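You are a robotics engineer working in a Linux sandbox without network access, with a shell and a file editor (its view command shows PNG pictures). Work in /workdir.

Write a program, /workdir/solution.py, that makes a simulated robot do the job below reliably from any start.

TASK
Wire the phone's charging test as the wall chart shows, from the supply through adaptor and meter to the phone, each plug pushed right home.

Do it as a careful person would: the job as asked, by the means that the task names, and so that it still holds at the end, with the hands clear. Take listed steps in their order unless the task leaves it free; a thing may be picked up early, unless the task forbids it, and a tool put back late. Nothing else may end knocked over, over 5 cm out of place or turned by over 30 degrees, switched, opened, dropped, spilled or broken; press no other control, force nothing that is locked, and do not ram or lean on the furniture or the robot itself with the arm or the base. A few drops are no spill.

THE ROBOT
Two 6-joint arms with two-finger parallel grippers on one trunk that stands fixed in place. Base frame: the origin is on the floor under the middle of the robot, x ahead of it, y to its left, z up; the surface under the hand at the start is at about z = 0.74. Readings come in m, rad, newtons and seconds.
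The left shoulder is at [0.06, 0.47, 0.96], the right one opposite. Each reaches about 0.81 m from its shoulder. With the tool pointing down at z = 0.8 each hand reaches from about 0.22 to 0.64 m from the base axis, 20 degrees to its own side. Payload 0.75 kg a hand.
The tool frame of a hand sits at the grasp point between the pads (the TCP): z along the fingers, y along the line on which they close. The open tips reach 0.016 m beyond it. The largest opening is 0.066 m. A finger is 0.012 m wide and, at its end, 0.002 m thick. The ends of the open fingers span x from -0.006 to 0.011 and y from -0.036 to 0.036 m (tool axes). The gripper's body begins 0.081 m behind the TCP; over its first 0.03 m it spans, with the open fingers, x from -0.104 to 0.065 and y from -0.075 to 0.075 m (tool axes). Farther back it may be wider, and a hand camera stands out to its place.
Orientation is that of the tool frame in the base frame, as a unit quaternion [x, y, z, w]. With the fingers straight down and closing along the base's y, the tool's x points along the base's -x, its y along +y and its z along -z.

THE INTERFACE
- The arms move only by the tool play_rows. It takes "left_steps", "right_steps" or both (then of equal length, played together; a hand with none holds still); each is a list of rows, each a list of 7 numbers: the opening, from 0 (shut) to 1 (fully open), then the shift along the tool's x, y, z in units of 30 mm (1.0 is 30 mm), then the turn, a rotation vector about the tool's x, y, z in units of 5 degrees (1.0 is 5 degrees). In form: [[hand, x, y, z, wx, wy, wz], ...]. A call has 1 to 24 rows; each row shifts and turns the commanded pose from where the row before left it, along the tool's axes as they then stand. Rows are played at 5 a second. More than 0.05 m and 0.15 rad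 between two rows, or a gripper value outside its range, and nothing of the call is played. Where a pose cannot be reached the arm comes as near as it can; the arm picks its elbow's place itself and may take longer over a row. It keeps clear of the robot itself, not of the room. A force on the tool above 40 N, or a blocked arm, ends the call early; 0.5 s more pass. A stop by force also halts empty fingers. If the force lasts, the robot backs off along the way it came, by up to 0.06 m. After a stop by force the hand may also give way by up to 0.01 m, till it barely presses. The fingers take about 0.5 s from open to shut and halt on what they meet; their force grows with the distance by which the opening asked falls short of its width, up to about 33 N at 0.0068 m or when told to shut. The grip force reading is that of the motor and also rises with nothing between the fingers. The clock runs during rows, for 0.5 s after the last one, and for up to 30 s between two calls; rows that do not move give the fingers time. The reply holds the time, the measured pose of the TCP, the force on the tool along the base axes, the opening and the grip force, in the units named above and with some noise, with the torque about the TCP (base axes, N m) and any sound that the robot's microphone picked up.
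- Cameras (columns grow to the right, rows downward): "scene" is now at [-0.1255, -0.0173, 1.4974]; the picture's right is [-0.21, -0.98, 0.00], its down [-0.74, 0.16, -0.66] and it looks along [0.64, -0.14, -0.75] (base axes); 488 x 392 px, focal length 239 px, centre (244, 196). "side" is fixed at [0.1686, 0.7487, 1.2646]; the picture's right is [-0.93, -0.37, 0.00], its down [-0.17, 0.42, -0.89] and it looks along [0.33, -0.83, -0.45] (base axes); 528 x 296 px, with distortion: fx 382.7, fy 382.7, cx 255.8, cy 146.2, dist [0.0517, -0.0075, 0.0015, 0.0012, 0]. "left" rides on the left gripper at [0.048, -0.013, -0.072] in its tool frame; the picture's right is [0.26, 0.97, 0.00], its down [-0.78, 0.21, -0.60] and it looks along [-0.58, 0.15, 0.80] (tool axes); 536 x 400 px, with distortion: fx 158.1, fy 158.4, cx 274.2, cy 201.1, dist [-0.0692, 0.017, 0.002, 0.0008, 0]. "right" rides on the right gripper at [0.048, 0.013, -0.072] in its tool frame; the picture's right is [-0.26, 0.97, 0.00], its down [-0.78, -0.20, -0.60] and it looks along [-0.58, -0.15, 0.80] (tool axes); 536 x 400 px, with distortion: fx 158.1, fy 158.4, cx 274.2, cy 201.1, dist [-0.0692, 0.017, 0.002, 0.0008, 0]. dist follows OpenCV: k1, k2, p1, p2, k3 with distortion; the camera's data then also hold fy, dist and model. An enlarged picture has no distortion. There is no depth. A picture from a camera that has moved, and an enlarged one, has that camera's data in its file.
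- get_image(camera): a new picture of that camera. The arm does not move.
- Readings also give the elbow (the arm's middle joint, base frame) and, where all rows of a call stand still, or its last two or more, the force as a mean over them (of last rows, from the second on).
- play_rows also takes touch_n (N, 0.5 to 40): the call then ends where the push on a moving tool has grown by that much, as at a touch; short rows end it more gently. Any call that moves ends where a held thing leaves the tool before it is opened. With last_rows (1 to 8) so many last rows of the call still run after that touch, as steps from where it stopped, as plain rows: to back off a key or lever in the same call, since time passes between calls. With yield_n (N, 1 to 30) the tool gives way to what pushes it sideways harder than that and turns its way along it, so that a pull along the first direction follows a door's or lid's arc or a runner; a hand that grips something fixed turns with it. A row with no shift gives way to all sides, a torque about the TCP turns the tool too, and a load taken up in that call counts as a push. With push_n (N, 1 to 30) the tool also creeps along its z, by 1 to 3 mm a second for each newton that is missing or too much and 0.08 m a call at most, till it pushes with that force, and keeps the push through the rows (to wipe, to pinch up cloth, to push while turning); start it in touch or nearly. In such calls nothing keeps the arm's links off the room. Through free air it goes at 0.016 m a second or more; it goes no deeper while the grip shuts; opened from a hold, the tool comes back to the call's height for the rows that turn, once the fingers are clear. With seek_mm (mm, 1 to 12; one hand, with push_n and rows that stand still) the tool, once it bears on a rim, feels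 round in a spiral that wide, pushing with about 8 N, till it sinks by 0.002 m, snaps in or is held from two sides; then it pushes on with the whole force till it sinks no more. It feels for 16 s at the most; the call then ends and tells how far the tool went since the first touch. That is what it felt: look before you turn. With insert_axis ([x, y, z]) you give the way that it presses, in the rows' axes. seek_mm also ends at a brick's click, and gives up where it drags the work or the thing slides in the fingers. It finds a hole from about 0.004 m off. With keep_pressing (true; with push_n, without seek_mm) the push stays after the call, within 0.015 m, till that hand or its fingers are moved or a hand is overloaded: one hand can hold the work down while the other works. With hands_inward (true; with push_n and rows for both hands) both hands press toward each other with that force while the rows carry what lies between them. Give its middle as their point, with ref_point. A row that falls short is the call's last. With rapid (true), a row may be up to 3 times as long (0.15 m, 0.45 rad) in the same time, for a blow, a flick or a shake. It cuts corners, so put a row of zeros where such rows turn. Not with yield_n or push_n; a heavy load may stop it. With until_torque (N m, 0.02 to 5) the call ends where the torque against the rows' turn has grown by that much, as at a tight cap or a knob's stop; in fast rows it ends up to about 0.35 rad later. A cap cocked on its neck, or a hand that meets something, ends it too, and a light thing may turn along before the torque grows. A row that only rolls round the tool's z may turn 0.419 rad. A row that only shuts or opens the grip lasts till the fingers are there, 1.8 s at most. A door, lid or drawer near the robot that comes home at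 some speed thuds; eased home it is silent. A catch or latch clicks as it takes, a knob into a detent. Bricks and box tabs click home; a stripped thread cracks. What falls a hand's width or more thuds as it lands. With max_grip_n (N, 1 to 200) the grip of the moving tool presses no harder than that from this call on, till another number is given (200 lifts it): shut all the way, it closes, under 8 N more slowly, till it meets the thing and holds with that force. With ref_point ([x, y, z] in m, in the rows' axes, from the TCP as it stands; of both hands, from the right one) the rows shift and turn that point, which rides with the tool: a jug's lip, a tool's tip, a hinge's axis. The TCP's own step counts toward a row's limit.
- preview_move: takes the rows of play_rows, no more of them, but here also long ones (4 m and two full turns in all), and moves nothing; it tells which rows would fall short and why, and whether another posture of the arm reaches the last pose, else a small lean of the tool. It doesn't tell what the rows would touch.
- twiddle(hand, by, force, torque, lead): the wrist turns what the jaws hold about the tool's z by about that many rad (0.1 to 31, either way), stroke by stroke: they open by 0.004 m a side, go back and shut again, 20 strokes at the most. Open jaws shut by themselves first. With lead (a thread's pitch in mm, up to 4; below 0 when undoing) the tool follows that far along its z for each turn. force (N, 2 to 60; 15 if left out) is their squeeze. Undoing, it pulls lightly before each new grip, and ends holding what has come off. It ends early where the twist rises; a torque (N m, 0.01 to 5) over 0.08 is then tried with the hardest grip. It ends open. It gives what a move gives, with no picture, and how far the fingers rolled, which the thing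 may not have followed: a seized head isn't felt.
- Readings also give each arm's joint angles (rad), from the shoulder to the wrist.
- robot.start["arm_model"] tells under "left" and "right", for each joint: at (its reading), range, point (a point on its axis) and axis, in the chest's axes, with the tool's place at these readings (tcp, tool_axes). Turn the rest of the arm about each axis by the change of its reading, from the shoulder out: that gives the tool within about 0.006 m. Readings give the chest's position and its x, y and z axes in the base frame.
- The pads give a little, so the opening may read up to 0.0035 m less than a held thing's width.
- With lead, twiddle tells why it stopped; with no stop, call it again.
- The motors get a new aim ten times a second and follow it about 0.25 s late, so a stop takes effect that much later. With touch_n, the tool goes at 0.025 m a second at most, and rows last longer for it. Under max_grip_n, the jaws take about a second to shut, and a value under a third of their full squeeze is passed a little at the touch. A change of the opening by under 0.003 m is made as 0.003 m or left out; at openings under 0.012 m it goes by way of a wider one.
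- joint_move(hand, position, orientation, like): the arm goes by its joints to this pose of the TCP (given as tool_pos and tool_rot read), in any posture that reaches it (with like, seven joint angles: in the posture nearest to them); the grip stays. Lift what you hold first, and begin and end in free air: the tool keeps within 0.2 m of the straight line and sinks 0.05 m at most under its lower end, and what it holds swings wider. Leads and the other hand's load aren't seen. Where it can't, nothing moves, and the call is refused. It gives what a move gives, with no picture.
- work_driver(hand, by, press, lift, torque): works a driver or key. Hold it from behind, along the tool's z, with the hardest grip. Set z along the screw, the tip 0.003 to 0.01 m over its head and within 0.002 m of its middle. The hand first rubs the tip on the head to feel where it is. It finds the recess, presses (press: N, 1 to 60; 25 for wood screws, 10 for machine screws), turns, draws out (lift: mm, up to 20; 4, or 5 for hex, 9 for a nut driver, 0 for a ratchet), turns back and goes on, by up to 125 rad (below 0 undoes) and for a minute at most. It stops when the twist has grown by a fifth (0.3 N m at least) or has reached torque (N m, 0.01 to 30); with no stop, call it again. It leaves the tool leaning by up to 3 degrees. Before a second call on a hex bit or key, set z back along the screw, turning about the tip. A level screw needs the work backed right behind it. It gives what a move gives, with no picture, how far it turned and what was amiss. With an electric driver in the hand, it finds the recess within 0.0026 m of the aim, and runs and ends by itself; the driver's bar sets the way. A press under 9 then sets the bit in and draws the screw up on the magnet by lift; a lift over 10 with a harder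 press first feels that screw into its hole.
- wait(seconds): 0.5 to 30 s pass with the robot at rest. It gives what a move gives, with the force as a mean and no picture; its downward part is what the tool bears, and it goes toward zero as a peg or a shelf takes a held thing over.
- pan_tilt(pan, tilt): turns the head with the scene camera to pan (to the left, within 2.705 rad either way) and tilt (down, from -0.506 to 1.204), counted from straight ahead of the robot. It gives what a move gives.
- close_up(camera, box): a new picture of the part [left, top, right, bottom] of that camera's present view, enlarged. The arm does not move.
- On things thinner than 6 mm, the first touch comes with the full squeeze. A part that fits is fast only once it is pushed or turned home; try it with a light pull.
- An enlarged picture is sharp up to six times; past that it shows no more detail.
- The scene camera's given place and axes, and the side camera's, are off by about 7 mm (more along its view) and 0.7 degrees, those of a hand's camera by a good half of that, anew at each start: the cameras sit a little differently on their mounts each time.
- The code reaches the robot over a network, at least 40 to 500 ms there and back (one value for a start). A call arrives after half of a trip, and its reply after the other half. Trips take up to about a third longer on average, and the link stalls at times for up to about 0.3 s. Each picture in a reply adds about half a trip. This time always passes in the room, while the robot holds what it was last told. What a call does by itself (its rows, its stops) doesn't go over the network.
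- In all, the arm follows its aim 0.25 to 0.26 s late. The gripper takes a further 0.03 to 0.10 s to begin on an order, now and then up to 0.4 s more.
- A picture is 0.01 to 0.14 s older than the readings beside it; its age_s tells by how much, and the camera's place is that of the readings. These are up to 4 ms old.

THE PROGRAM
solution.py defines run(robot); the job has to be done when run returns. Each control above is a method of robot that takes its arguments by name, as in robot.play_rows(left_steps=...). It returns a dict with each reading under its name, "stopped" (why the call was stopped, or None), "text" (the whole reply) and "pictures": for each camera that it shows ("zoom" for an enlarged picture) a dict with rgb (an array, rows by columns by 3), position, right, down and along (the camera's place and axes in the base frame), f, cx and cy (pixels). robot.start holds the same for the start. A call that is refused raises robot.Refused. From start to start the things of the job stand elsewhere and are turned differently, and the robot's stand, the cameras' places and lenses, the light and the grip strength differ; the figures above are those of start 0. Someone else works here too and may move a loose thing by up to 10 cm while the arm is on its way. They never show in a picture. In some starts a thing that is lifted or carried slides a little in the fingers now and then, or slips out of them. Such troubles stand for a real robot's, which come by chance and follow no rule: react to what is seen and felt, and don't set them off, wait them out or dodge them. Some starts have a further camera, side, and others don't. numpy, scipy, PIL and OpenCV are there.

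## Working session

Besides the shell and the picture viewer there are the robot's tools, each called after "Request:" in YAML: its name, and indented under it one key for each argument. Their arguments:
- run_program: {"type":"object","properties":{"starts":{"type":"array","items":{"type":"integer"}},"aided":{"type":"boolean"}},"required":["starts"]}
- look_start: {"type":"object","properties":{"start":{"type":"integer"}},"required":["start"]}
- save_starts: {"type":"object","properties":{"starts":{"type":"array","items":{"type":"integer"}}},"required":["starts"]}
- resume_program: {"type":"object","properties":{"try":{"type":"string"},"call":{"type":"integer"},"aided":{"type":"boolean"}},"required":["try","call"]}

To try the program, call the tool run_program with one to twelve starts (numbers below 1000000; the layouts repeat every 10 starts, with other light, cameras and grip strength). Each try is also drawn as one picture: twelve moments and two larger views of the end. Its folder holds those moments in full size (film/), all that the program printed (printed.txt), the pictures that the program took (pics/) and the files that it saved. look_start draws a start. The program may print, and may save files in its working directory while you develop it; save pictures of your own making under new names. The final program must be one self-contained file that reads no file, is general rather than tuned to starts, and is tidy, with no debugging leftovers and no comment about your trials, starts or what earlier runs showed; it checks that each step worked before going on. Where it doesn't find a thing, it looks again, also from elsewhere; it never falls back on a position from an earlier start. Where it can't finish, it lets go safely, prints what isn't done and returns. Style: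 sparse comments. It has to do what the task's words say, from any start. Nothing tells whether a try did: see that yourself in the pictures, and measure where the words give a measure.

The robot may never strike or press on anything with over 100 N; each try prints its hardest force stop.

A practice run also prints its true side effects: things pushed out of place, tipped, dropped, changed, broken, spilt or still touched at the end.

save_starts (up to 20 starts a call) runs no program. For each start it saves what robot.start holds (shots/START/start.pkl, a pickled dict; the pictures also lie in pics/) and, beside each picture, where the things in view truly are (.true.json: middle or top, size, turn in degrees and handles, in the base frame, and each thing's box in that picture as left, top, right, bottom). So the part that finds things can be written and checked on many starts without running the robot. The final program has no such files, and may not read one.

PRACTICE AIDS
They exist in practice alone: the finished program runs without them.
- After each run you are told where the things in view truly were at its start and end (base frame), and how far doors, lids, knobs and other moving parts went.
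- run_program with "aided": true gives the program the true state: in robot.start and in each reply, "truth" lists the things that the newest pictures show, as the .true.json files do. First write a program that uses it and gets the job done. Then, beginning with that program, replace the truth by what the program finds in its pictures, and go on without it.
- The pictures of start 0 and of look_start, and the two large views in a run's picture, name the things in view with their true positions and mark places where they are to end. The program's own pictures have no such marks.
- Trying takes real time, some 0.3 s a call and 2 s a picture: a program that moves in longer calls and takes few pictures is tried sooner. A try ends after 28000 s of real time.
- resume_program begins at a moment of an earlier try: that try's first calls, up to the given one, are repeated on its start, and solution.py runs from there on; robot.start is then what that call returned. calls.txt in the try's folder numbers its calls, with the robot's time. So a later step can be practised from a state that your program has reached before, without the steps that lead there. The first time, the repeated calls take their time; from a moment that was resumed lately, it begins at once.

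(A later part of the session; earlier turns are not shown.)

```bash
cd /workdir; cat dev/p4_arm.py
```

```text
# ---------------------------------------------------------------- the arms

class Setback(Exception):
    """A step has not worked."""


class Crossed(Setback):
    """Another lead's cord lies where the fingers would close."""

    def __init__(self, colour):
        super().__init__("the %s cord is in the way" % colour)
        self.colour = colour


class Link:
    """Passes calls on to the robot and notes the sounds of plugs that snap in or pop out."""

    def __init__(self, robot):
        self.robot, self.start, self.snapped, self.popped = robot, robot.start, False, False

    def __getattr__(self, name):
        def call(**arguments):
            try:
                reply = getattr(self.robot, name)(**arguments)
            except self.robot.Refused as refusal:
                raise Setback("%s is refused: %s" % (name, refusal))
            for sound in re.findall("snap|pop", " ".join(re.findall("heard.*", reply["text"]))):
                self.snapped, self.popped = sound == "snap", self.popped or sound == "pop"
            return reply
        return call


def tool_axes(pitch, yaw=0.0):
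    """Fingers down, then leaning forward by pitch and turned by yaw."""
    return rot(yaw * Z) @ rot(-pitch * Y) @ np.diag([-1.0, 1.0, -1.0])


def shifted(T, shift):
    return pose(T[:3, 3] + shift, T[:3, :3])


class Arm:
    """Moves in joint space and allows for the sag and the friction of each joint."""

    JOINTS = [0, 1, 3, 4, 5, 6]
    SAG = np.array([0, -16, -5, 0, 0, 0]) / 1000
    FRICTION = np.array([3.2, 15.5, 8, 3, 4, 4]) / 1000
    STIFFNESS = np.array([80, 240, 280, 45, 70, 30.0])
    FULL = 0.066

    def __init__(self, robot, side):
        self.robot, self.side, self.sign = robot, side, 1 if side == "left" else -1
        model, chest = robot.start["arm_model"][side], np.array(robot.start["chest position"])
        self.zero, self.limits = np.array(model["at"])[self.JOINTS], np.array(model["range"])[self.JOINTS]
        self.points, self.axes = np.array(model["point"])[self.JOINTS] + chest, unit(np.array(model["axis"])[self.JOINTS])
        self.tool = pose(model["tcp"] + chest, Rotation.from_matrix(np.array(model["tool_axes"]).T).as_matrix())
        self.q = self.aim = np.array(robot.start[side + "_joint angles"])[self.JOINTS]
        self.command, self.way, self.sag = self.forward(self.q)[0], np.zeros(6), self.SAG
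        self.opening = self.gap = robot.start[side + "_opening"]
        self.rest = self.solve(pose((0.25, 0.55 * self.sign, 1.1), tool_axes(0)), (-0.4, -0.5, 2, 0, 1.6, -0.4))
        self.force, self.stop = np.zeros(3), None

    def forward(self, q):
        """Tool pose and Jacobian."""
        R, p, points, axes = np.eye(3), np.zeros(3), [], []
        for turn, axis, point in zip(rot(self.axes * (q - self.zero)[:, None]), self.axes, self.points):
            points.append(R @ point + p)
            axes.append(R @ axis)
            R, p = R @ turn, p + R @ (point - turn @ point)
        T = pose(p, R) @ self.tool
        return T, np.vstack([np.cross(axes, T[:3, 3] - points).T, np.transpose(axes)])

    def solve(self, goal, q, strict=True):
        """Joint angles near q for a tool pose; None if it is out of reach."""
        q = np.array(q, float)
        for _ in range(60):
            T, J = self.forward(q)
            miss = np.r_[goal[:3, 3] - T[:3, 3], rotvec(goal @ inv(T))]
            if np.abs(miss).max() < 2e-6:
                return q
            step = np.linalg.solve(J.T @ J + 1e-6 * np.eye(6), J.T @ miss)
            q = np.clip(q + step * min(1, 0.4 / np.abs(step).max()), *(self.limits + (0.03, -0.03)).T)
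        return None if strict and np.abs(miss).max() > 5e-4 else q

    def postures(self, goal):
        """The joint angles for a tool pose with the wrist bent either way."""
        wrist = goal[:3, 3] - 0.2 * goal[:3, 2] - self.points[1]
        if np.linalg.norm(wrist) > 0.602:
            return []
        turn = -self.sign * np.arctan2(wrist[1], wrist[0])
        for seed in ((turn, 0.5, 1.7, 0, 1, 0), (turn, 0.5, 1.7, 0, -0.5, 0), (turn, 0.5, 1.7, 0, 1, 2),
                     (turn, 0.5, 1.7, 0, 1, -2)):
            q = self.solve(goal, seed)
            if q is not None:
                other = q.copy()
                other[[3, 5]] -= np.pi * np.where(q[[3, 5]] > 0, 1, -1)
                other[4] = -q[4]
                return [k for k in (q, self.solve(goal, other)) if k is not None]
        return []

    @property
    def pose(self):
        return self.forward(self.q)[0]

    def take(self, reply, expected=None):
        """Takes in the readings; False after a stop. The encoders are coarse: within a step, `expected` is believed."""
        q = np.array(reply[self.side + "_joint angles"])[self.JOINTS]
        if reply["stopped"]:
            self.stop = Setback("the %s arm is stopped: %s" % (self.side, reply["stopped"]))
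            axes = Rotation.from_quat(reply[self.side + "_tool_rot"]).as_matrix()
            self.command, expected = pose(reply[self.side + "_tool_pos"], axes), None
            # From a stop until the next joint move, the robot makes up for the sag by itself.
            self.way, self.sag = np.zeros((2, 6))
        self.q = q if expected is None else np.clip(expected, q - 0.0011, q + 0.0011)
        self.aim = self.solve(self.command, self.q, strict=False)
        self.gap, self.force = reply[self.side + "_opening"], np.array(reply[self.side + "_wrist_force"])
        record(self, reply, q, expected)  #dbg
        return not reply["stopped"]

    def jump(self, q):
        """The robot's own joint move, which also makes the commanded pose known again."""
        goal = self.forward(q)[0]
        reply = self.robot.joint_move(hand=self.side, position=goal[:3, 3].tolist(), like=np.insert(q, 2, 0).tolist(),
                                      orientation=Rotation.from_matrix(goal[:3, :3]).as_quat().tolist())
        self.command, self.way, self.sag = goal, np.zeros(6), self.SAG
        if not self.take(reply):
            raise self.stop

    def play(self, aims, expected=None):
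        """Sends joint aims as rows. Returns whether they ran through."""
        poses, last = [], self.aim
        for aim in aims:
            step = step_of(inv(self.forward(last)[0]) @ self.forward(aim)[0])
            count = int(max(np.linalg.norm(step[:3]) / 0.04, np.linalg.norm(step[3:]) / 0.12)) + 1
            poses += [self.forward(last + (aim - last) * (k + 1) / count)[0] for k in range(count)]
            last = aim
        for first in range(0, len(poses), 24):
            rows, command = [], self.command
            for T in poses[first:first + 24]:
                step = step_of(inv(command) @ T)
                rows.append([min(self.opening / self.FULL, 1.0), *(step[:3] / 0.03).tolist(), *(step[3:] / (5 * DEG)).tolist()])
                command = T
            reply = self.robot.play_rows(**{self.side + "_steps": rows})
            self.command = command
            if not self.take(reply, expected):
                return False
        return True

    def follow(self, postures, pace=0.025):
        """Goes through the postures, `pace` m a row, and eases into the last."""
        aims, q, way = [], self.q, self.way
        for number, goal in enumerate(postures, 1):
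            change = goal - q
            way = np.where(np.abs(change) > 0.0003, np.sign(change), way)
            length = np.linalg.norm(self.forward(goal)[0][:3, 3] - self.forward(q)[0][:3, 3])
            count = int(max(length / pace, np.abs(change).max() / (5 * pace))) + 1
            shares = np.arange(1, count + 1) / count
            if number == len(postures) and length > 3 * MM:
                shares = np.sin(np.pi / 2 * np.arange(1, count + 3) / (count + 2.6)) / np.sin(np.pi / 2 * (count + 2) / (count + 2.6))
            aims += [q + change * share + self.sag + way * self.FRICTION for share in shares]
            q = goal
        if not self.play(aims, q):
            raise self.stop
        self.way = way
        if np.abs(self.q - q).max() < 0.1:
            self.sag = np.clip(self.aim - self.q - way * self.FRICTION, -0.08, 0.08)

    def posture_for(self, goal, near=None):
        q = self.solve(goal, self.q if near is None else near)
        if q is None:
            raise Setback("out of the %s hand's reach" % self.side)
        return q

    def line(self, *goals):
        """Postures along straight lines through the goals."""
        postures, T, q = [], self.pose, self.q
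        for goal in goals:
            shift, turn = goal[:3, 3] - T[:3, 3], rotvec(goal @ inv(T))
            count = int(np.linalg.norm(shift) / 0.03) + 1
            for share in np.arange(1, count + 1) / count:
                q = self.posture_for(pose(T[:3, 3] + share * shift, rot(share * turn) @ T[:3, :3]), q)
                postures.append(q)
            T = goal
        return postures

    def sweep(self, q, *places):
        """Postures that take the tool by way of these places to posture q, the wrist's joints turning evenly."""
        corners = np.array([self.pose[:3, 3], *places, self.forward(q)[0][:3, 3]])
        along = np.r_[0, np.cumsum(np.linalg.norm(np.diff(corners, axis=0), axis=1) + 1e-6)]
        count = int(max(along[-1] / 0.03, np.abs(q - self.q).max() / 0.15)) + 1
        postures = []
        for share in np.arange(1, count + 1) / count:
            place = [np.interp(share * along[-1], along, column) for column in corners.T]
            posture = self.q + (q - self.q) * share
            for _ in range(8):
                T, J = self.forward(posture)
                posture[:3] += np.linalg.solve(J[:3, :3].T @ J[:3, :3] + 1e-4 * np.eye(3), J[:3, :3].T @ (place - T[:3, 3]))
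            postures.append(posture)
        return postures

    def go(self, *goals, pace=0.02):
        self.follow(self.line(*goals), pace)

    def arrive(self, goal, direction, pace=0.006):
        """Reaches goal with every joint last moving as it does when the tool goes on in this direction."""
        q = self.posture_for(goal)
        rate = np.linalg.solve(self.forward(q)[1], np.r_[direction, 0, 0, 0])
        way = np.sign(rate)
        if np.all(way * (q - self.q) > np.where(way == self.way, 0, 2 * self.FRICTION)):
            self.follow([q], pace)
        else:
            self.follow([q - way * np.maximum(np.abs(rate) * 8 * MM, 1.5 * self.FRICTION), q], pace)

    def pressing(self, goal, force, point, way):
        """The joint aims with which the tool, at goal, presses with a force (base axes) at a point of the tool."""
        q = self.posture_for(goal)
        torques = self.forward(q)[1].T @ np.r_[force, np.cross(goal[:3, :3] @ point, force)]
        return q + self.sag + way * self.FRICTION + torques / self.STIFFNESS

    def ease_to(self, *aims, rows=3):
        stops = [self.aim, *aims]
        return self.play([a + (b - a) * (k + 1) / rows for a, b in zip(stops, aims) for k in range(rows)])

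    def relax(self, way=0):
        """Takes the pressure off, but for what the joints' friction holds against this way of theirs."""
        self.ease_to(self.q + self.sag + 0.7 * way * self.FRICTION)
        self.way = np.zeros(6)

    def settle(self, *goals):
        """Goes down through the goals until something holds the tool up, and takes the pressure off."""
        sag = self.sag
        for goal in goals:
            self.go(goal, pace=0.006)
            note("settle", (self.pose[2, 3] - goal[2, 3]) / MM, self.force)  #dbg
            if self.pose[2, 3] > goal[2, 3] + 1.5 * MM:
                break
        self.sag = sag
        self.relax()

    def grip(self, opening):
        self.opening = opening
        for _ in range(3):
            if self.play([self.aim] * 4, self.q):
                break
```

```bash
cd /workdir; cat dev/p6_hand.py
```

```text
# ---------------------------------------------------------------- a hand with its camera

PAD = MM * np.array([3.7, 0, 15.5])
ROLLS = [(roll, 0, 0) for roll in (0, 22, -22, 45, 90)]
SPOTS = plane(*[np.arange(-10, 11) * 0.2 * MM] * 2, 0)[..., :2].reshape(-1, 2)
SLIPS = ((0, 0, 0), (0, 20, 0), (0, -20, 0), (25, 0, 0), (-25, 0, 0))


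class Hold:
    """A way of taking a plug. The fingers lean by pitch; where they come twisted against the plug, they turn it
    straight as they close. `taken` and `held` are its poses in the tool's frame before and after that."""

    def __init__(self, cost, pitch, twist=0, flip=0):
        self.cost, self.twist = cost + (twist / 45) ** 2 + abs(twist) / 200, twist * DEG
        self.taken, self.held = (inv(GRIP_POINT @ pose(-axes @ PAD, axes))
                                 for axes in (tool_axes(pitch * DEG, yaw * DEG) for yaw in (flip + twist, flip)))

    def opening(self, plug):
        return plug.width / np.cos(self.twist) + 0.016 + 0.016 * abs(np.tan(self.twist))


class Hand(Arm):
    """Poses here are as the joints read them, which is up to some centimetres and degrees off the truth.
    So every aim is taken from the hand's own camera."""

    def __init__(self, robot, side):
        super().__init__(robot, side)
        self.camera = Camera(robot, side, self)
        self.off_place, self.off_axes = np.zeros(3), np.eye(3)
        self.colour = self.plug = self.step = self.place = None
        self.meant = self.seen = self.held = None

    def reading(self, tool):
        """What the joints are expected to read when the tool truly has this pose."""
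        return pose(tool[:3, 3] + self.off_place, self.off_axes @ tool[:3, :3])

    @property
    def truly(self):
        return pose(self.pose[:3, 3] - self.off_place, self.off_axes.T @ self.pose[:3, :3])

    @property
    def holding(self):
        return self.held is not None and self.gap > self.plug.height - 3 * MM

    def stand_over(self, x, y, pitch=0.0):
        self.jump(self.posture_for(pose((x, y, 0.94), tool_axes(pitch)), (0.8, 0.4, 1.4, 0, 1.3, 0.8)))

    def calibrate(self):
        """Finds how the camera sits on the hand from where it sees the finger tips."""
        camera, fits = self.camera, []
        for x, y in ((0.33, 0.16), (0.30, 0.13), (0.34, 0.10), (0.30, 0.20)):
            self.stand_over(x, self.sign * y)
            self.grip(0.04)
            view = camera.zoom(carry(self.pose, PAD), 0.45)
            fits += [search([view], Fingers(self.gap), inv(camera.mount @ pose(z * MM * Z)), spread(4, 0.4, camera.mount), 4, COARSE)
                     for z in (0, -8, 8)]
            fit = max(fits, key=lambda fit: fit.merit)
            sketch("fingers", view, fit, fit.state)  #dbg
            if fit.support()[0] > 0.74:
                break
        self.jump(self.rest)
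        if fit.support()[0] < 0.5:
            raise Setback("the %s camera does not see its fingers" % self.side)
        camera.mount = inv(fit.pose)

    # ---- picking up and putting down

    def sight(self, view, guess, depth):
        """The fit of a loose plug whose distance from the camera may be off by depth."""
        along_view = np.r_[depth * unit(carry(inv(guess), view.pose[:3, 3])), 0, 0, 0]
        doubt = np.c_[spread(3, (*self.plug.tilt_doubt, 8), GRIP_POINT), along_view]
        return find_plug(view, self.colour, self.plug, inv(view.pose) @ guess, doubt, ROLLS)

    def to_grasp(self, view, fit, expected):
        """The pose by which to take a sighted plug, and the roll from there that is left to the fingers."""
        sketch("sight", view, fit, ((view.pose @ fit.pose)[:3, 3] - expected[:3, 3]) / MM, rotvec(inv(expected) @ view.pose @ fit.pose) / DEG, fit.size / MM)  #dbg
        if fit.support()[0] < self.plug.least_support:
            raise Setback("the %s is not where it was" % self.plug)
        seen = view.pose @ fit.pose
        if seen[:3, 0] @ expected[:3, 0] < np.cos(35 * DEG) or abs(seen[2, 3] - expected[2, 3]) > 0.035:
            raise Setback("the %s has moved" % self.plug)
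        _, aside, up = seen[:3, :3].T @ self.off_axes[:, 2]
        roll, most = np.arctan2(aside, up), self.plug.most_roll
        rest = roll - np.clip(roll, -most, most)
        return seen @ rolled(-rest), rest

    def check_clear(self, view, lying, colours):
        """Makes sure that the fingers, coming down on what lies there, enclose nothing of these colours."""
        tips = list(product((-3 * MM, 11 * MM), (-self.gap / 2 - MM, self.gap / 2 + MM), (8 * MM, 17 * MM)))
        corners = carry(inv(view.pose) @ shifted(self.pose, -0.016 * Z), tips)
        zone = view.covered_by(corners) > view.covered_by(carry(inv(view.pose) @ lying, self.plug.body.corners))
        for colour in colours:
            painted = cv2.erode(np.uint8(paint_share(view, colour) > 0.7), np.ones((5, 5), np.uint8))
            note("clear", colour, painted[zone].sum() * (corners[:, 2].mean() / view.f[0] / MM) ** 2)  #dbg
            if painted[zone].sum() * (corners[:, 2].mean() / view.f[0] / MM) ** 2 > 3:
                raise Crossed(colour)

    def grasp(self, colour, plug, place, hold, posture, shunned):
        """Takes the plug, or the piece of cord, that the head camera has seen at place, and no cord of a shunned colour."""
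        if np.abs(self.q - self.rest)[:3].max() > 0.2:
            raise Setback("the %s hand is caught" % self.side)
        camera, taken = self.camera, hold.taken
        self.colour, self.plug, self.opening = colour, plug, hold.opening(plug)
        lying = self.reading(place @ inv(taken)) @ taken
        hover = self.posture_for(shifted(lying @ pose(-0.012 * rot(hold.twist * Z)[:, 0]) @ inv(taken), 0.06 * Z), posture)
        self.jump(np.r_[self.rest[:3], hover[3:]])
        self.follow(self.sweep(hover, self.forward(hover)[0][:3, 3] + (-0.04, 0, 0.14)), 0.035)

        view = camera.hide_fingers(camera.zoom(lying[:3, 3], 0.6))
        guesses = [guess for middle in Overview([view], lying[:3, 3], (0.08, 0.08)).matches(plug, colour)
                   for guess in either_way(middle, plug) if guess[:3, 0] @ lying[:3, 0] > 0.8 and apart(guess, lying) < plug.stray]
        fits = [self.sight(view, guess, 10 * MM) for guess in sorted(guesses, key=partial(apart, lying))[:2]]
        if all(fit.support()[0] < plug.least_support + 0.15 for fit in fits):
            fits.append(self.sight(view, lying, 10 * MM))
        lying, roll = self.to_grasp(view, max(fits, key=lambda fit: fit.merit), lying)
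        self.go(lying @ pose((-0.004, 0, 0.032)) @ inv(taken))
        for _ in range(4):
            self.arrive(lying @ pose(0.015 * Z) @ inv(taken), -Z, 0.015)
            view = camera.hide_fingers(camera.zoom(carry(lying, -0.015 * X), 0.42))
            lying, roll = self.to_grasp(view, self.sight(view, lying @ rolled(roll), 4 * MM), lying)
            off = step_of(inv(lying) @ self.pose @ taken)
            note("PREGRASP", off[:3] / MM, off[3:] / DEG)  #dbg
            if np.abs(off[:2]).max() < 3 * MM and np.abs(off[3:]).max() < 5 * DEG:
                break
        self.check_clear(view, lying, shunned)
        self.settle(*(lying @ pose((height - plug.height / 2) * Z) @ inv(taken) for height in plug.grip_heights))
        self.grip(0)
        note("gap", self.gap / MM, self.force)  #dbg
        if not plug.height - 2.8 * MM < self.gap < plug.width + 1.6 * MM:
            raise Setback("the fingers have not closed on the %s" % plug)
        # A plug that is caught on edge is laid down aslant, so that it falls flat.
        self.seen = self.held = hold.held
        self.meant = hold.held @ rolled(np.copysign(35 * DEG, roll) * (self.gap < plug.width - 3 * MM))
        self.off_place = self.pose[:3, 3] - (place @ inv(taken))[:3, 3]

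    def lift(self, back=0.0):
        """Draws the plug back, so that it does not scoop up a cord that passes over its front, and raises it."""
        low = shifted(self.pose, back * (0.25 * Z - (self.pose @ self.held)[:3, 0]))
        self.follow(self.sweep(self.solve(shifted(low, (-0.005, 0, 0.025)), self.q, strict=False), low[:3, 3]), 0.01)

    def lay(self, tool, posture):
        """Sets down what is held, with the tool truly at this pose."""
        goal = self.reading(tool)
        self.follow(self.sweep(self.posture_for(shifted(goal, 0.03 * Z), posture)), 0.015)
        self.settle(*(shifted(goal, height * MM * Z) for height in (10, 5, 1)))

    def let_go(self):
        """Opens, draws back along the fingers and leaves the scene. A cord that catches on the hand
        is shed by backing away low."""
        self.held = None
        for reach in (0, 0.32, 0.29):
            try:
                self.grip(max(self.opening, self.gap + 0.012))
                x, _, z = self.pose[:3, 3]
                ways = [self.pose @ pose((-0.005, 0, -0.03))] if z < TABLE + 0.12 else []
                if reach:
                    ways = [shifted(self.pose, (np.clip(reach - x, -back, 0), 0, TABLE + 0.05 - z)) for back in (0.03, 0.15)]
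                for goal in ways:
                    self.follow([self.solve(goal, self.q, strict=False)], 0.015)
                above = np.minimum(self.pose[:3, 3] + (-0.04, 0, 0.13), (1, 1, 1.1))
                return self.follow(self.sweep(np.r_[self.rest[:3], self.q[3:]], above), 0.035)
            except Setback as setback:
                print(setback)

    def see_held(self, view=None):
        """Finds how the plug lies in the fingers; it may have slid or turned."""
        plug, mount, fresh = self.plug, self.camera.mount, view is None
        view = view or self.camera.zoom(carry(self.pose, PAD), 0.45)
        if not self.holding:
            raise Setback("the plug has slipped out")
        if self.gap < plug.width - 3 * MM:
            raise Setback("the plug is not held by its sides")
        fingers = [Solid(body) for body in Fingers(self.gap).bodies[:2]]
        plug.screen = lambda points: np.any([body.hides(carry(mount, points), mount[:3, 3]) for body in fingers], 0)
        grip, fits = self.seen @ GRIP_POINT, []
        start = inv(mount) @ pose(grip[:3, 3] * (1, 0, 1), rot(grip[1, 0] * np.cross(Y, grip[:3, 0])) @ grip[:3, :3]) @ inv(GRIP_POINT)
        if not fresh:
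            doubt = spread((0.7, 0.25, 0.4), (0.5, 2, 0.45), GRIP_POINT)
            fits = [Fit([view], plug, start, doubt, reaches) for reaches in ((2, 1.5, 1.2), (6, 4, 2, 1.2))]
        if all(fit.support()[0] < 0.74 for fit in fits):
            fits.append(search([view], plug, start, spread((3, 0.25, 2), (1.5, 7, 0.45), GRIP_POINT), 5, COARSE))
        fit = max(fits, key=lambda fit: fit.score)
        if fit.support()[0] < 0.74:
            other = find_plug(view, self.colour, plug, start, spread((5, 0.4, 3), (6, 9, 0.6), GRIP_POINT), SLIPS)
            fit = other if other.merit > fit.merit + 4 else fit
        plug.screen = None
        change = step_of(inv(self.seen) @ mount @ fit.pose)  #dbg
        sketch("held", view, fit, change[:3] / MM, change[3:] / DEG)  #dbg
        if fit.support()[0] < 0.6:
            raise Setback("the plug does not lie well in the fingers")
        self.seen = self.held = mount @ fit.pose
        if plug is TEST:
            self.held = self.seen @ rolled(np.arctan2(self.seen[1, 2], self.seen[1, 1]))

    # ---- plugging in

    @property
    def socket(self):
        return self.place @ self.step.mouth

    def tool_for(self, depth, aside=(0, 0), socket=None):
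        """The tool's pose with the pin's tip so deep in the socket."""
        socket = self.socket if socket is None else socket
        return socket @ pose((depth - self.plug.pin, *aside)) @ inv(self.held)

    def look(self, mm=1.2, deg=0.3):
        """Finds plug and device in one picture. Gives the shift and turn of the pin's tip from the socket's mouth."""
        camera, plug, device, far = self.camera, self.plug, self.step.device, mm > 4
        view = camera.zoom(carry(self.socket, 0.01 * Z), 0.75) if far else camera.zoom(carry(self.pose, PAD + 0.01 * X), 0.55)
        self.see_held(view)
        camera.hide_fingers(view)
        for part in (plug.body, plug.sleeve, plug.cord, plug.metal):
            view.hide(carry(inv(camera.mount) @ self.seen, part.corners), 0.004)
        fit = find_device(view, device, self.place, spread(mm, deg, self.step.mouth), 8 if far else 3, COARSE if far else COARSE[1:])
        if fit.support()[0] < 0.6:
            other = find_device(view, device, self.place, spread(mm + 6, deg + 1.2, self.step.mouth), 8, COARSE)
            note("WIDER", fit.support(), fit.merit, other.support(), other.merit)  #dbg
            fit = other if other.merit > fit.merit + 6 else fit
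        change = step_of(inv(self.socket) @ view.pose @ fit.pose @ self.step.mouth)  #dbg
        sketch("device", view, fit, change[:3] / MM, change[3:] / DEG, fit.support(self.step.label))  #dbg
        if fit.support()[0] < 0.36:
            raise Setback("the %s is not seen from the hand" % device.name)
        self.place = view.pose @ fit.pose
        off = step_of(inv(self.socket) @ self.pose @ self.held @ pose(plug.pin * X))
        keep(self, view)  #dbg
        note("OFF", off[:3] / MM, off[3:] / DEG, self.force)  #dbg
        return off

    def bring(self, step, posture, check_room):
        """Carries the plug to a place before the socket."""
        self.see_held()
        self.step = step
        truly = self.place = step.device.pose
        tool = self.tool_for(-0.04, (0, 0.07))
        self.place = self.reading(tool) @ inv(tool) @ truly
        self.follow(self.sweep(self.posture_for(self.reading(tool), posture), self.pose[:3, 3] + (-0.008, 0, 0.045)), 0.02)
        self.look(12, 3)
        check_room()
        self.go(self.tool_for(-0.035))
        self.arrive(self.tool_for(-0.018), self.socket[:3, 0])
        self.look(4, 1.5)
        tool = truly @ inv(self.place) @ self.pose
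        self.off_place, self.off_axes = self.pose[:3, 3] - tool[:3, 3], self.pose[:3, :3] @ tool[:3, :3].T

    def tap(self, socket, depth, newtons):
        """Draws back, then goes straight to this depth and presses."""
        goal = self.tool_for(depth, socket=socket)
        start, end = self.posture_for(self.tool_for(min(depth, 0) - 6 * MM, socket=socket)), self.posture_for(goal)
        way = np.sign(end - start)
        back, ahead = self.sag - way * self.FRICTION, self.sag + way * self.FRICTION
        run_up = way * np.maximum(0.4 * np.abs(end - start), self.FRICTION)
        aims = [(self.aim + start + back) / 2, start + back, start - run_up + back, start - run_up + back,
                start - run_up / 2 + ahead, start + ahead]
        aims += [start + (end - start) * share + ahead for share in (0.25, 0.5, 0.7, 0.85, 0.95, 1)]
        if newtons:
            aims += [self.pressing(goal, newtons * share * socket[:3, 0], self.held[:3, 3], way) for share in (0.3, 0.7, 1)]
        if not self.play(aims, None if newtons else end):
            raise self.stop

    def push_home(self, off):
        """Pushes along the pin, harder step by step, until the plug snaps in or is seen to be right in.
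        Gives the share of the pin that has entered."""
        axis, pin = self.socket[:3, 0], self.plug.pin
        way = np.sign(np.linalg.solve(self.forward(self.q)[1], np.r_[axis, 0, 0, 0]))

        def press(depth, newtons):
            note("PUSH", newtons)  #dbg
            return self.ease_to(self.pressing(self.tool_for(depth), newtons * axis, self.held[:3, 3], way))

        self.robot.snapped, deepest = False, 0
        for newtons, least in zip(range(8, 30, 3), (0.6, 1, 1, 1, 2.5, 2.5, 2.5, 2.5)):
            through = press(min(off[0] + 3 * MM, pin + MM), newtons)
            off = self.look()
            depth = off[0] * (np.abs(off[1:3]).max() < (1.8 if off[0] < 3.5 * MM else 3.5) * MM)
            deepest = max(deepest, depth)
            if off[0] > pin - 3 * MM if self.robot.snapped else depth > pin - 1.2 * MM and newtons > 15:
                press(pin + 1.5 * MM, 13)
                self.relax(way)
                return 1
            if depth < least * MM or not through or np.linalg.norm(self.force) > 33:
                break
        self.relax()
        return 1 if self.robot.snapped else min(deepest / pin, 0.9)

    def plug_in(self, check_room):
        """The pin's tip sticks where it lands and the joints scatter by more than the socket's play,
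        so the plug is tapped against the socket until it enters. The aim averages the misses
        and shuns the spots where the pin has met the face."""
        aimed, touching, play = self.socket, False, self.plug.play
        hole = np.exp(-0.5 * np.sum(((SPOTS - 0.2 * MM) / (0.7 * MM)) ** 2, 1))
        enters = np.exp(-np.sum(((SPOTS[:, None] - SPOTS) / play) ** 4, -1))
        for count in range(1, 15):
            check_room()
            depth, target = 2 * MM if touching else -3.5 * MM, pose((0, *SPOTS[np.argmax(enters @ hole)]))
            commanded = self.tool_for(depth, socket=aimed @ target)
            self.tap(aimed @ target, depth, 5 * touching)
            note("TAP", touching, target[1:3, 3] / MM)  #dbg
            off = self.look(1.2, 0.3 if touching else 0.5)
            miss = step_of(inv(aimed) @ commanded @ inv(self.pose) @ self.socket)
            if touching:
                entered = off[0] > 1.5 * MM and np.abs(off[1:3]).max() < 2.5 * MM
                # A plug that binds past half way is left in the socket, to be pressed with a fresh grip.
                if (entered or np.all(np.abs(off[1:3] - target[1:3, 3]) < 1.5 * play)) and self.push_home(off) > 0.5:
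                    return
                sight = unit(carry(inv(self.socket), self.camera.pose[:3, 3]))
                landed = off[:3] - sight * np.clip(off[0] - 0.3 * MM, -MM, 2.5 * MM) / sight[0]
                hole = hole * (1 - 0.7 * enters[np.linalg.norm(SPOTS - landed[1:], axis=1).argmin()] * (landed[0] > -0.5 * MM))
                miss[:3] = max(-landed[0], 0) - 0.1 * MM, *(miss[1:3] + off[1:3] - landed[1:])
            aimed = aimed @ nudge(miss * max(1 / count, 0.4))
            touching = touching or (count > 1 and np.abs(off[1:3]).max() < 2.5 * MM)
        raise Setback("the plug does not go in")

    def press_in(self, step):
        """Pushes home a plug that was taken where it sat in its socket."""
        self.see_held()
        self.step, self.place = step, self.pose @ self.held @ pose(step.short * X) @ inv(step.mouth)
        return self.push_home(self.look(1.2, 2.5)) == 1
```

```bash
cd /workdir; cat dev/p7_job.py
```

```text
# ---------------------------------------------------------------- the job

WIRING = [("black", TEST, "supply", "-"), ("black", TEST, "adaptor", "-"),
          ("red", TEST, "supply", "+"), ("red", TEST, "adaptor", "+"),
          ("white", WIDE, "adaptor", "OUT"), ("white", NARROW, "meter", "IN"),
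          ("green", WIDE, "meter", "OUT"), ("green", NARROW, "phone", "IN")]
ROUNDS = (10, 18)
DECK_FRONT, DECK_TOP = 0.18, 0.83
HAND = np.array([(x, y, z) for x in np.linspace(-0.104, 0.065, 12) for y in np.linspace(-0.075, 0.075, 9)
                 for z in (-0.081, -0.111)] + [(0.05, y, z) for y in (-0.04, 0.04) for z in (-0.06, -0.15, -0.2)])
Plan = namedtuple("Plan", "cost hand lying hold first target last")


class Step:
    """One plug and the socket that it belongs in."""

    def __init__(self, colour, plug, device, label):
        self.colour, self.plug, self.device, self.label = colour, plug, device, label
        self.mouth, self.tries = pose(device.sockets[label]), 0
        self.short, self.presses, self.done = None, 0, False
        self.crossed_by = None

    @property
    def socket(self):
        return self.device.pose @ self.mouth

    @property
    def seat(self):
        return self.socket @ pose(-self.short * X)

    def __str__(self):
        return "%s %s into %s %s" % (self.colour, self.plug, self.device.name, self.label)


class Job:
    def __init__(self, robot):
        self.robot = robot
        self.hands = [Hand(robot, "left"), Hand(robot, "right")]
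        self.scene = Camera(robot, "scene")
        self.devices = {device.name: device for device in make_devices()}
        self.steps = [Step(colour, plug, self.devices[name], label) for colour, plug, name, label in WIRING]
        self.table, self.tried = None, []

    # ---- getting ready

    def get_ready(self):
        for pan, tilt in ((0.0, 0.8), (0.12, 0.9), (-0.12, 0.7), (0.0, 0.95)):
            try:
                for hand in self.hands:
                    hand.jump(hand.rest)
                self.survey(pan, tilt)
                for hand in self.hands:
                    hand.calibrate()
                return True
            except Setback as setback:
                note("SETBACK", setback)  #dbg
                print(setback)
        return False

    def survey(self, pan, tilt):
        """Finds the devices with the head camera, and levels that camera by the adaptor."""
        self.robot.pan_tilt(pan=pan, tilt=tilt)
        wide = View(self.robot.get_image(camera="scene")["pictures"]["scene"])
        self.scene.mount = wide.pose
        grid = plane(np.arange(0.3, 0.8, 0.004), np.arange(-0.6, 0.6, 0.004), TABLE + 0.05)
        blue = cv2.blur(sample(paint_share(wide, "blue"), wide.pixels(carry(inv(wide.pose), grid))), (38, 30))
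        row = pose(grid[blue >= 0.97 * blue.max()].mean(0) - (0.035, 0, 0.05))
        doubt = spread((20, 12, 0), (0, 0, 4))
        for name, aside in (("adaptor", 0), ("meter", -0.194), ("supply", 0.19), ("phone", -0.358)):
            device, guess = self.devices[name], row @ pose(aside * Y)
            view = self.scene.zoom(carry(guess, (0.04, 0, 0.05)), 0.19)
            loose = np.hstack([doubt, spread((4, 4, 6), 0.5, inv(guess) @ view.pose) * (name == "adaptor")])
            fit = find_device(view, device, guess, loose, 8, (10, 8, 6, 4, 3, 2, 1.5))
            sketch(name, view, fit, (view.pose @ fit.pose)[:3, 3], guess[:3, 3])  #dbg
            if fit.support()[0] < 0.35:
                raise Setback("the %s is not found" % name)
            device.pose = levelled(view.pose @ fit.pose, TABLE)
            if name == "adaptor":
                self.scene.mount = device.pose @ inv(fit.pose)
                row, doubt = device.pose, spread((6, 8, 1), (0.2, 0.2, 1))

    # ---- finding plugs

    def obstacles(self):
        """Frame and corners of the deck, the devices and the plugs that are in."""
        return ([(np.eye(4), (0.05, -0.7, 0.7), (DECK_FRONT, 0.7, DECK_TOP))]
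                + [(device.pose, device.low, device.high) for device in self.devices.values()]
                + [(step.socket, (-0.035, -0.006, -0.003), (0, 0.006, 0.003)) for step in self.steps if step.done])

    def overview(self, views, y, reach):
        for view, (frame, low, high) in product(views, self.obstacles()):
            view.hide(carry(inv(view.pose) @ frame, list(product(*zip(low, high)))), 0.005)
        return Overview(views, (0.39, y, TABLE + 4 * MM), (0.2, reach))

    def lead(self, colour):
        return [step for step in self.steps if step.colour == colour]

    def lead_middle(self, colour):
        return np.mean([carry(step.socket, -0.085 * X) for step in self.lead(colour)], 0)

    def spot(self, step, table, depth=1):
        """The poses of the loose plugs that suit this step; their height may be off by depth (mm)."""
        lead = self.lead(step.colour)
        loose = [other.plug for other in lead if other.short is None or other is step]
        doubt, plugs = spread((3, 2, depth), (3, 3, 8), GRIP_POINT), []
        for middle in table.matches(lead[-1].plug, step.colour)[:4]:
            view = table.view_at(middle[:3, 3])
            fits = {kind: find_plug(view, step.colour, kind, inv(view.pose) @ either_way(middle, kind)[0], doubt, ROLLS)
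                    for kind in set(loose)}
            fit, supports = fits[step.plug], [fit.support()[0] for fit in fits.values()]
            sketch("spot", view, fit, table.scores[:4], max(supports), (view.pose @ fit.pose)[:3, 3], heading(view.pose @ fit.pose) / DEG)  #dbg
            if max(supports) > 0.66 and all(apart(middle, other) > 0.015 for other, _, _ in plugs):
                place = levelled(view.pose @ fit.pose, TABLE + step.plug.height / 2)
                plugs.append((middle, fit.support()[0] - np.mean(supports), place))
            if len(plugs) == len(loose):
                break
        least = max(suits for _, suits, _ in plugs) if len(plugs) == len(loose) else 0
        return [place for _, suits, place in plugs if suits >= least]

    def look_over(self, step, *asides):
        y = self.lead_middle(step.colour)[1]
        views = [self.scene.zoom(np.array([0.385, y + aside, TABLE]), 0.21) for aside in asides]
        self.table = self.overview(views, y, max(asides) + 0.2)

    def find(self, step):
        """Looks in the head's overview, then farther to the sides, then with a hand from above."""
        found = self.spot(step, self.table)
        picture(self, step, found)  #dbg
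        if not found:
            self.look_over(step, -0.38, -0.12, 0.12, 0.38)
            found = self.spot(step, self.table)
        if found:
            return found
        y = self.lead_middle(step.colour)[1] + (0, 0.1, -0.1)[step.tries % 3]
        hand = self.hands[int(y < 0)]
        try:
            hand.stand_over(0.36, y, -15 * DEG)
            view = hand.camera.hide_fingers(hand.camera.zoom(np.array([0.36, y, TABLE]), 0.9))
            return self.spot(step, self.overview([view], y, 0.25), 6)
        finally:
            hand.jump(hand.rest)

    def hindrance(self, step, place):
        """The colour of another lead that lies where the fingers would close on this plug, or None."""
        area, colour = max((self.table.beside(step.plug, place, other.colour), other.colour)
                           for other in self.steps if other.colour != step.colour)
        note("beside", colour, area)  #dbg
        return colour if area > 30 else None

    def cord_pieces(self, colour, near):
        """Pieces of a lead's cord that lie in the open, those nearest to a point first."""
        pieces = [either_way(levelled(middle, TABLE + CORD.height / 2), CORD)[0] for middle in self.table.matches(CORD, colour)
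                  if all(apart(middle, step.socket) > 0.1 for step in self.lead(colour) if step.done)]
        return sorted(pieces, key=lambda piece: np.linalg.norm(carry(piece, -CORD.length / 2 * X) - near))

    def free_places(self, step):
        """Bare places on the mat, before the lead's two sockets, at which to lay its plug."""
        middle, places = self.lead_middle(step.colour), self.table.places + 0.015 * X
        bare = cv2.blur(self.table.paint("mat"), (30, 44))
        worth = bare - np.sum(((places - middle)[..., :2] / (0.12, 0.25)) ** 2, -1)
        peaks = np.argwhere(worth >= cv2.dilate(worth, np.ones((9, 9), np.uint8)))
        best = [places[i, j] for i, j in sorted(peaks, key=lambda k: -worth[tuple(k)])[:2]] + [middle, middle - 0.03 * X]
        return [pose((x, y, TABLE + step.plug.height / 2), step.socket[:3, :3]) for x, y, _ in best]

    def check(self, step):
        """Measures how far the step's plug is short of home. One that seems a hair short is to be pressed once more."""
        view = self.scene.zoom(carry(step.socket, 0.01 * Z), 0.16)
        step.device.plugs[step.label] = step.plug
        device = find_device(view, step.device, step.device.pose, spread(1.5, 0.2, step.mouth), 2)
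        socket = device.pose @ step.mouth
        doubt = spread((1.5, 0.4, 0.3), (4 if step.plug is TEST else 1, 0.7, 0.7))
        fit = max((Fit([view], Seated(step.plug), socket @ pose(x * X), doubt, (4, 3, 2, 1.5))
                   for x in np.arange(MM, 2 * MM - step.plug.pin, -2 * MM)), key=lambda fit: fit.merit)
        middle = view.pixels(carry(fit.pose, np.outer(np.linspace(-0.9, -0.1, 9) * step.plug.length, X)))
        painted = sample(paint_share(view, step.colour), middle).mean()
        sketch("seated", view, fit, painted, (inv(socket) @ fit.pose)[:3, 3] / MM, device.support())  #dbg
        if fit.support()[0] + painted > 1.25:
            step.short = -(inv(socket) @ fit.pose)[0, 3]
            step.done = step.short < (1.8 if step.presses else 1.1) * MM
        else:
            step.short, step.presses, step.done = None, 0, False
            del step.device.plugs[step.label]

    # ---- planning

    def clearance(self, tool, gap=0.03):
        points, gaps = carry(tool, np.vstack([HAND] + Fingers(gap).bodies)), []
        for frame, low, high in self.obstacles():
            local = carry(inv(frame), points)
            gaps.append(np.maximum(low - local, local - high).max(1).min())
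        return min(gaps)

    @staticmethod
    def strain(arm, q):
        """Grows near the stretched arm, the straight wrist and the joints' limits."""
        margin = np.minimum(q - arm.limits[:, 0], arm.limits[:, 1] - q)[[1, 3, 4, 5]]
        return 4 * max(0, 1.1 - q[2]) ** 2 + 20 * max(0, 0.4 - abs(q[4])) ** 2 + 5 * np.sum(np.maximum(0, 0.6 - margin) ** 2)

    def onward(self, hand, first, tool):
        """Cost and posture for each way of going on from posture first to this pose of the tool."""
        ways = []
        for last in hand.postures(hand.reading(tool)):
            a, b, c = (hand.forward(q)[0] for q in (first, (first + last) / 2, last))
            detour = np.linalg.norm([rotvec(inv(a) @ b), rotvec(inv(b) @ c), rotvec(inv(a) @ c)], axis=1) @ (1, 1, -1)
            if first[4] * last[4] > 0 and abs(last[4]) > 0.12 and detour < 0.8:
                ways.append((self.strain(hand, last) + 0.15 * abs(first[3] - last[3]) + 0.03 * abs(last[3]), last))
        return ways

    def best_plan(self, plug, moves, holds, margin=0.0):
        """The best way of making one of the moves (cost, from, to) and going on by a margin, or None."""
        options = [(hold.cost + cost + apart(lying, target), hold, lying, target) for hold in holds for cost, lying, target in moves]
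        best = None
        for cost, hold, lying, target in sorted(options, key=lambda option: option[0]):
            if best and best.cost < cost:
                break
            grasp, end = lying @ inv(hold.taken), target @ inv(hold.held)
            if self.clearance(grasp, hold.opening(plug)) < 5 * MM or self.clearance(end, 0.02) < 3 * MM:
                continue
            for hand in self.hands:
                for first in hand.postures(hand.reading(grasp)):
                    for more, last in self.onward(hand, first, target @ pose(margin * X) @ inv(hold.held)):
                        total = cost + 0.5 * self.strain(hand, first) + more
                        if abs(first[4]) > 0.12 and (not best or total < best.cost):
                            best = Plan(total, hand, lying, hold, first, target, last)
        return best

    def room_behind(self, plan):
        """How far the plug can be drawn backward from where it lies."""
        for back in (0.035, 0.025, 0.015):
            tool = plan.lying @ pose(-back * X) @ inv(plan.hold.held)
            if self.clearance(tool) > 0.015 and plan.hand.solve(plan.hand.reading(tool), plan.first) is not None:
                return back
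        return 0.0

    def wariness(self, place):
        """A cost for taking hold where that has been tried before."""
        return sum(apart(place, other) < 0.015 for other in self.tried)

    def shunned(self, colour, place):
        """The colours of the leads that are not to get between the fingers, unless all else has failed at this place."""
        return sorted({step.colour for step in self.steps} - {colour}) if self.wariness(place) < 4 else []

    def has_slack(self, colour, piece, target):
        """Whether a piece of cord can go to target without pulling at the lead's plugs that are in."""
        ends = [step.socket @ pose(-0.035 * X) for step in self.lead(colour) if step.done]
        return sum(apart(target, end) for end in ends) < max(0.23, sum(apart(piece, end) for end in ends))

    # ---- making a plug ready to be taken

    def shift(self, colour, thing, moves):
        """Takes a plug or a piece of cord any way that is possible and lays it elsewhere. False if there is no way."""
        if thing is CORD:
            holds = [Hold(abs(pitch) / 80, pitch, 0, flip) for pitch in (0, 20, -20, 35) for flip in (0, 180)]
            moves = [move for move in moves if self.has_slack(colour, *move[1:])]
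        else:
            holds = [Hold(abs(pitch - 25) / 80, pitch, twist, flip) for pitch in (50, 40, 25, 10, -5, -20)
                     for twist in (0, 25, -25, 45, -45) for flip in (0, 180)]
        plan = self.best_plan(thing, [(cost + self.wariness(lying), lying, target) for cost, lying, target in moves], holds)
        if not plan:
            return False
        hand, off_place = plan.hand, plan.hand.off_place
        self.tried.append(plan.lying)
        note("plan", plan.hand.side, "shift-%s-%s" % (colour, str(thing)[:4]), plan.cost, plan.hold.held[:3, 0], plan.hold.twist / DEG, plan.first, plan.last, plan.lying[:3, 3], heading(plan.lying) / DEG, plan.target[:3, 3], heading(plan.target) / DEG)  #dbg
        try:
            hand.grasp(colour, thing, plan.lying, plan.hold, plan.first, self.shunned(colour, plan.lying))
            hand.lift()
            hand.lay(plan.target @ inv(hand.meant), plan.last)
            return True
        except Crossed:
            if thing is not CORD:
                raise
        finally:
            hand.off_place = off_place
            hand.let_go()
        return self.shift(colour, thing, [move for move in moves if apart(move[1], plan.lying) > 0.02])

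    def clear_away(self, colour, place):
        """Lifts another lead's cord off the plug that lies at place."""
        grip, moves = (place @ GRIP_POINT), []
        for piece, aside in product(self.cord_pieces(colour, grip[:3, 3])[:6], (0.045, -0.045)):
            distance = apart(piece @ GRIP_POINT, grip)
            if distance < 0.075:
                moves.append((20 * distance + (aside * (inv(piece) @ grip)[1, 3] > 0), piece, piece @ pose(aside * Y)))
        return self.shift(colour, CORD, moves)

    def tow(self, step, place):
        """Takes the plug that lies at place by its cord to a free place, and turns it as far as can be done."""
        cord, moves = self.table.trace(place @ pose(-(step.plug.length + 0.008) * X), step.colour, 26), []
        pieces = [piece for piece in self.cord_pieces(step.colour, cord[2])
                  if np.linalg.norm(cord - carry(piece, -CORD.length / 2 * X), axis=1).min() < 5 * MM]
        for piece, free, share in product(pieces[:14:2], self.free_places(step)[::2], (1, 0.5, 0)):
            turn = heading(inv(place) @ free)
            beyond = 0.3 * (piece - place)[:3, 3] * (1, 1, 0)
            target = pose(free[:3, 3] + beyond, rot(share * turn * Z)) @ pose(-place[:3, 3]) @ piece
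            moves.append((10 * apart(piece, place) + (1 - share) * abs(turn), piece, target))
        return self.shift(step.colour, CORD, moves)

    def lay_out(self, step, found):
        """Lays an awkwardly lying plug straight."""
        moves = [(0.3 * rank, place, free) for place in found for rank, free in enumerate(self.free_places(step))]
        if not (self.shift(step.colour, step.plug, moves) or any(self.tow(step, place) for place in found)):
            self.gather(step, found[0])

    def free_up(self, step, place):
        """After every other miss at this place: takes away the cord that lies over the plug, or the plug by its own cord."""
        misses = self.wariness(place)
        if misses % 2 == 0:
            return False
        self.tried.append(place)
        colour, step.crossed_by = step.crossed_by or self.hindrance(step, place), None
        if not colour:
            return misses > 1 and self.tow(step, place)
        ways = [partial(self.clear_away, colour, place), partial(self.tow, step, place)]
        if (misses % 4 == 1) == any(other.done for other in self.lead(colour)):
            ways.reverse()
        return any(way() for way in ways)

    def gather(self, step, place=None):
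        """Draws a cord into the open: the part by its plug or, where that is not in sight, the outlying part."""
        middle = self.lead_middle(step.colour) - 0.055 * X
        pieces = self.cord_pieces(step.colour, middle)[::-1] if place is None else self.cord_pieces(step.colour, place[:3, 3])
        moves = [(0.15 * rank, piece, shifted(piece, np.clip(middle - piece[:3, 3], -0.08, 0.08) * (1, 1, 0)))
                 for rank, piece in enumerate(pieces[:12])]
        if not self.shift(step.colour, CORD, moves):
            raise Setback("the plug is not found" if place is None else "there is no way to take the plug")

    # ---- plugging in

    def put_back(self, hand, step):
        """Lays a plug that has not gone in down on the mat."""
        hand.go(hand.pose @ hand.held @ pose(-(step.plug.pin + 0.01) * X) @ inv(hand.held), pace=0.004)
        for place in self.free_places(step):
            tool = place @ inv(hand.meant)
            for _, posture in self.onward(hand, hand.q, tool):
                if self.clearance(tool) > 5 * MM:
                    return hand.lay(tool, posture)
        x, _, z = carry(hand.truly, PAD)
        hand.lay(shifted(hand.truly, (min(step.socket[0, 3] - 0.08 - x, 0), 0, TABLE + 6 * MM - z)), hand.q)

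    def insert(self, step, plan, seated):
        hand = plan.hand
        note("plan", hand.side, "%.0f/%.0f" % (np.arcsin(plan.hold.held[2, 0]) / DEG, plan.hold.twist / DEG), plan.cost, plan.first, plan.last)  #dbg

        def check_room():
            if self.clearance(step.socket @ inv(hand.held), hand.gap) < 0 or hand.held[2, 0] < np.sin(10 * DEG):
                raise Setback("the plug has shifted too far in the fingers")

        try:
            self.tried.append(plan.lying)
            shunned = [] if seated else self.shunned(step.colour, plan.lying)
            hand.grasp(step.colour, step.plug, plan.lying, plan.hold, plan.first, shunned)
            self.tried.pop()
            if seated:
                if not hand.press_in(step) and step.presses > 1:
                    raise Setback("the plug is jammed")
            else:
                hand.lift(self.room_behind(plan))
                hand.bring(step, plan.last, check_room)
                hand.plug_in(check_room)
        except Setback:
            if hand.holding:
                self.put_back(hand, step)
            raise
        finally:
            hand.let_go()

    def connect(self, step):
        """Puts the step's plug in, or does something that brings this nearer."""
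        best = (40, 35, 45)[(step.tries - 1) % 3]
        holds = [Hold(abs(pitch - best) / 40, pitch, twist) for twist in (0, 15, -15, 30, -30) for pitch in range(25, 55, 5)]
        self.look_over(step, -0.14, 0.14)
        if step.short is not None and self.wariness(step.seat) < 3:
            step.presses += 1
            plan = self.best_plan(step.plug, [(0, step.seat, step.socket)], holds[:6], 0.012)
            if not plan:
                self.tried.append(step.seat)
                raise Setback("there is no way to press the plug")
            return self.insert(step, plan, True)
        found = self.find(step)
        if not found:
            return self.gather(step)
        if self.free_up(step, min(found, key=self.wariness)):
            return
        leftmost = max(place[1, 3] for place in found)
        moves = [(6 * (leftmost - place[1, 3]) + self.wariness(place) + bool(self.hindrance(step, place)), place, step.socket)
                 for place in found]
        plan = self.best_plan(step.plug, moves, holds, 0.012)
        return self.insert(step, plan, False) if plan else self.lay_out(step, found)

    def next_step(self, tries):
        """The first step that is open. At the end, and after a plug has popped, all plugs are looked over first."""
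        if self.robot.popped or all(step.done or step.tries >= tries for step in self.steps):
            note("===== check")  #dbg
            self.robot.popped = False
            for step in self.steps:
                if step.done:
                    self.check(step)
        return next((step for step in self.steps if not step.done and step.tries < tries), None)

    def wire(self):
        for tries in ROUNDS:
            for step in iter(partial(self.next_step, tries), None):
                step.tries += 1
                note("=====", step.colour, step.plug.kind, step.device.name, step.label)  #dbg
                try:
                    self.connect(step)
                except Setback as setback:
                    note("SETBACK", setback)  #dbg
                    print("%s: %s" % (step, setback))
                    step.crossed_by = setback.colour if isinstance(setback, Crossed) else None
                self.check(step)
            if all(step.done for step in self.steps):
                break


def run(robot):
    robot = watch(robot)  #dbg
    job = Job(Link(robot))
    if job.get_ready():
        job.wire()
    left = [str(step) for step in job.steps if not step.done]
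    print("Not done: " + "; ".join(left) if left else "All eight plugs are home.")
```

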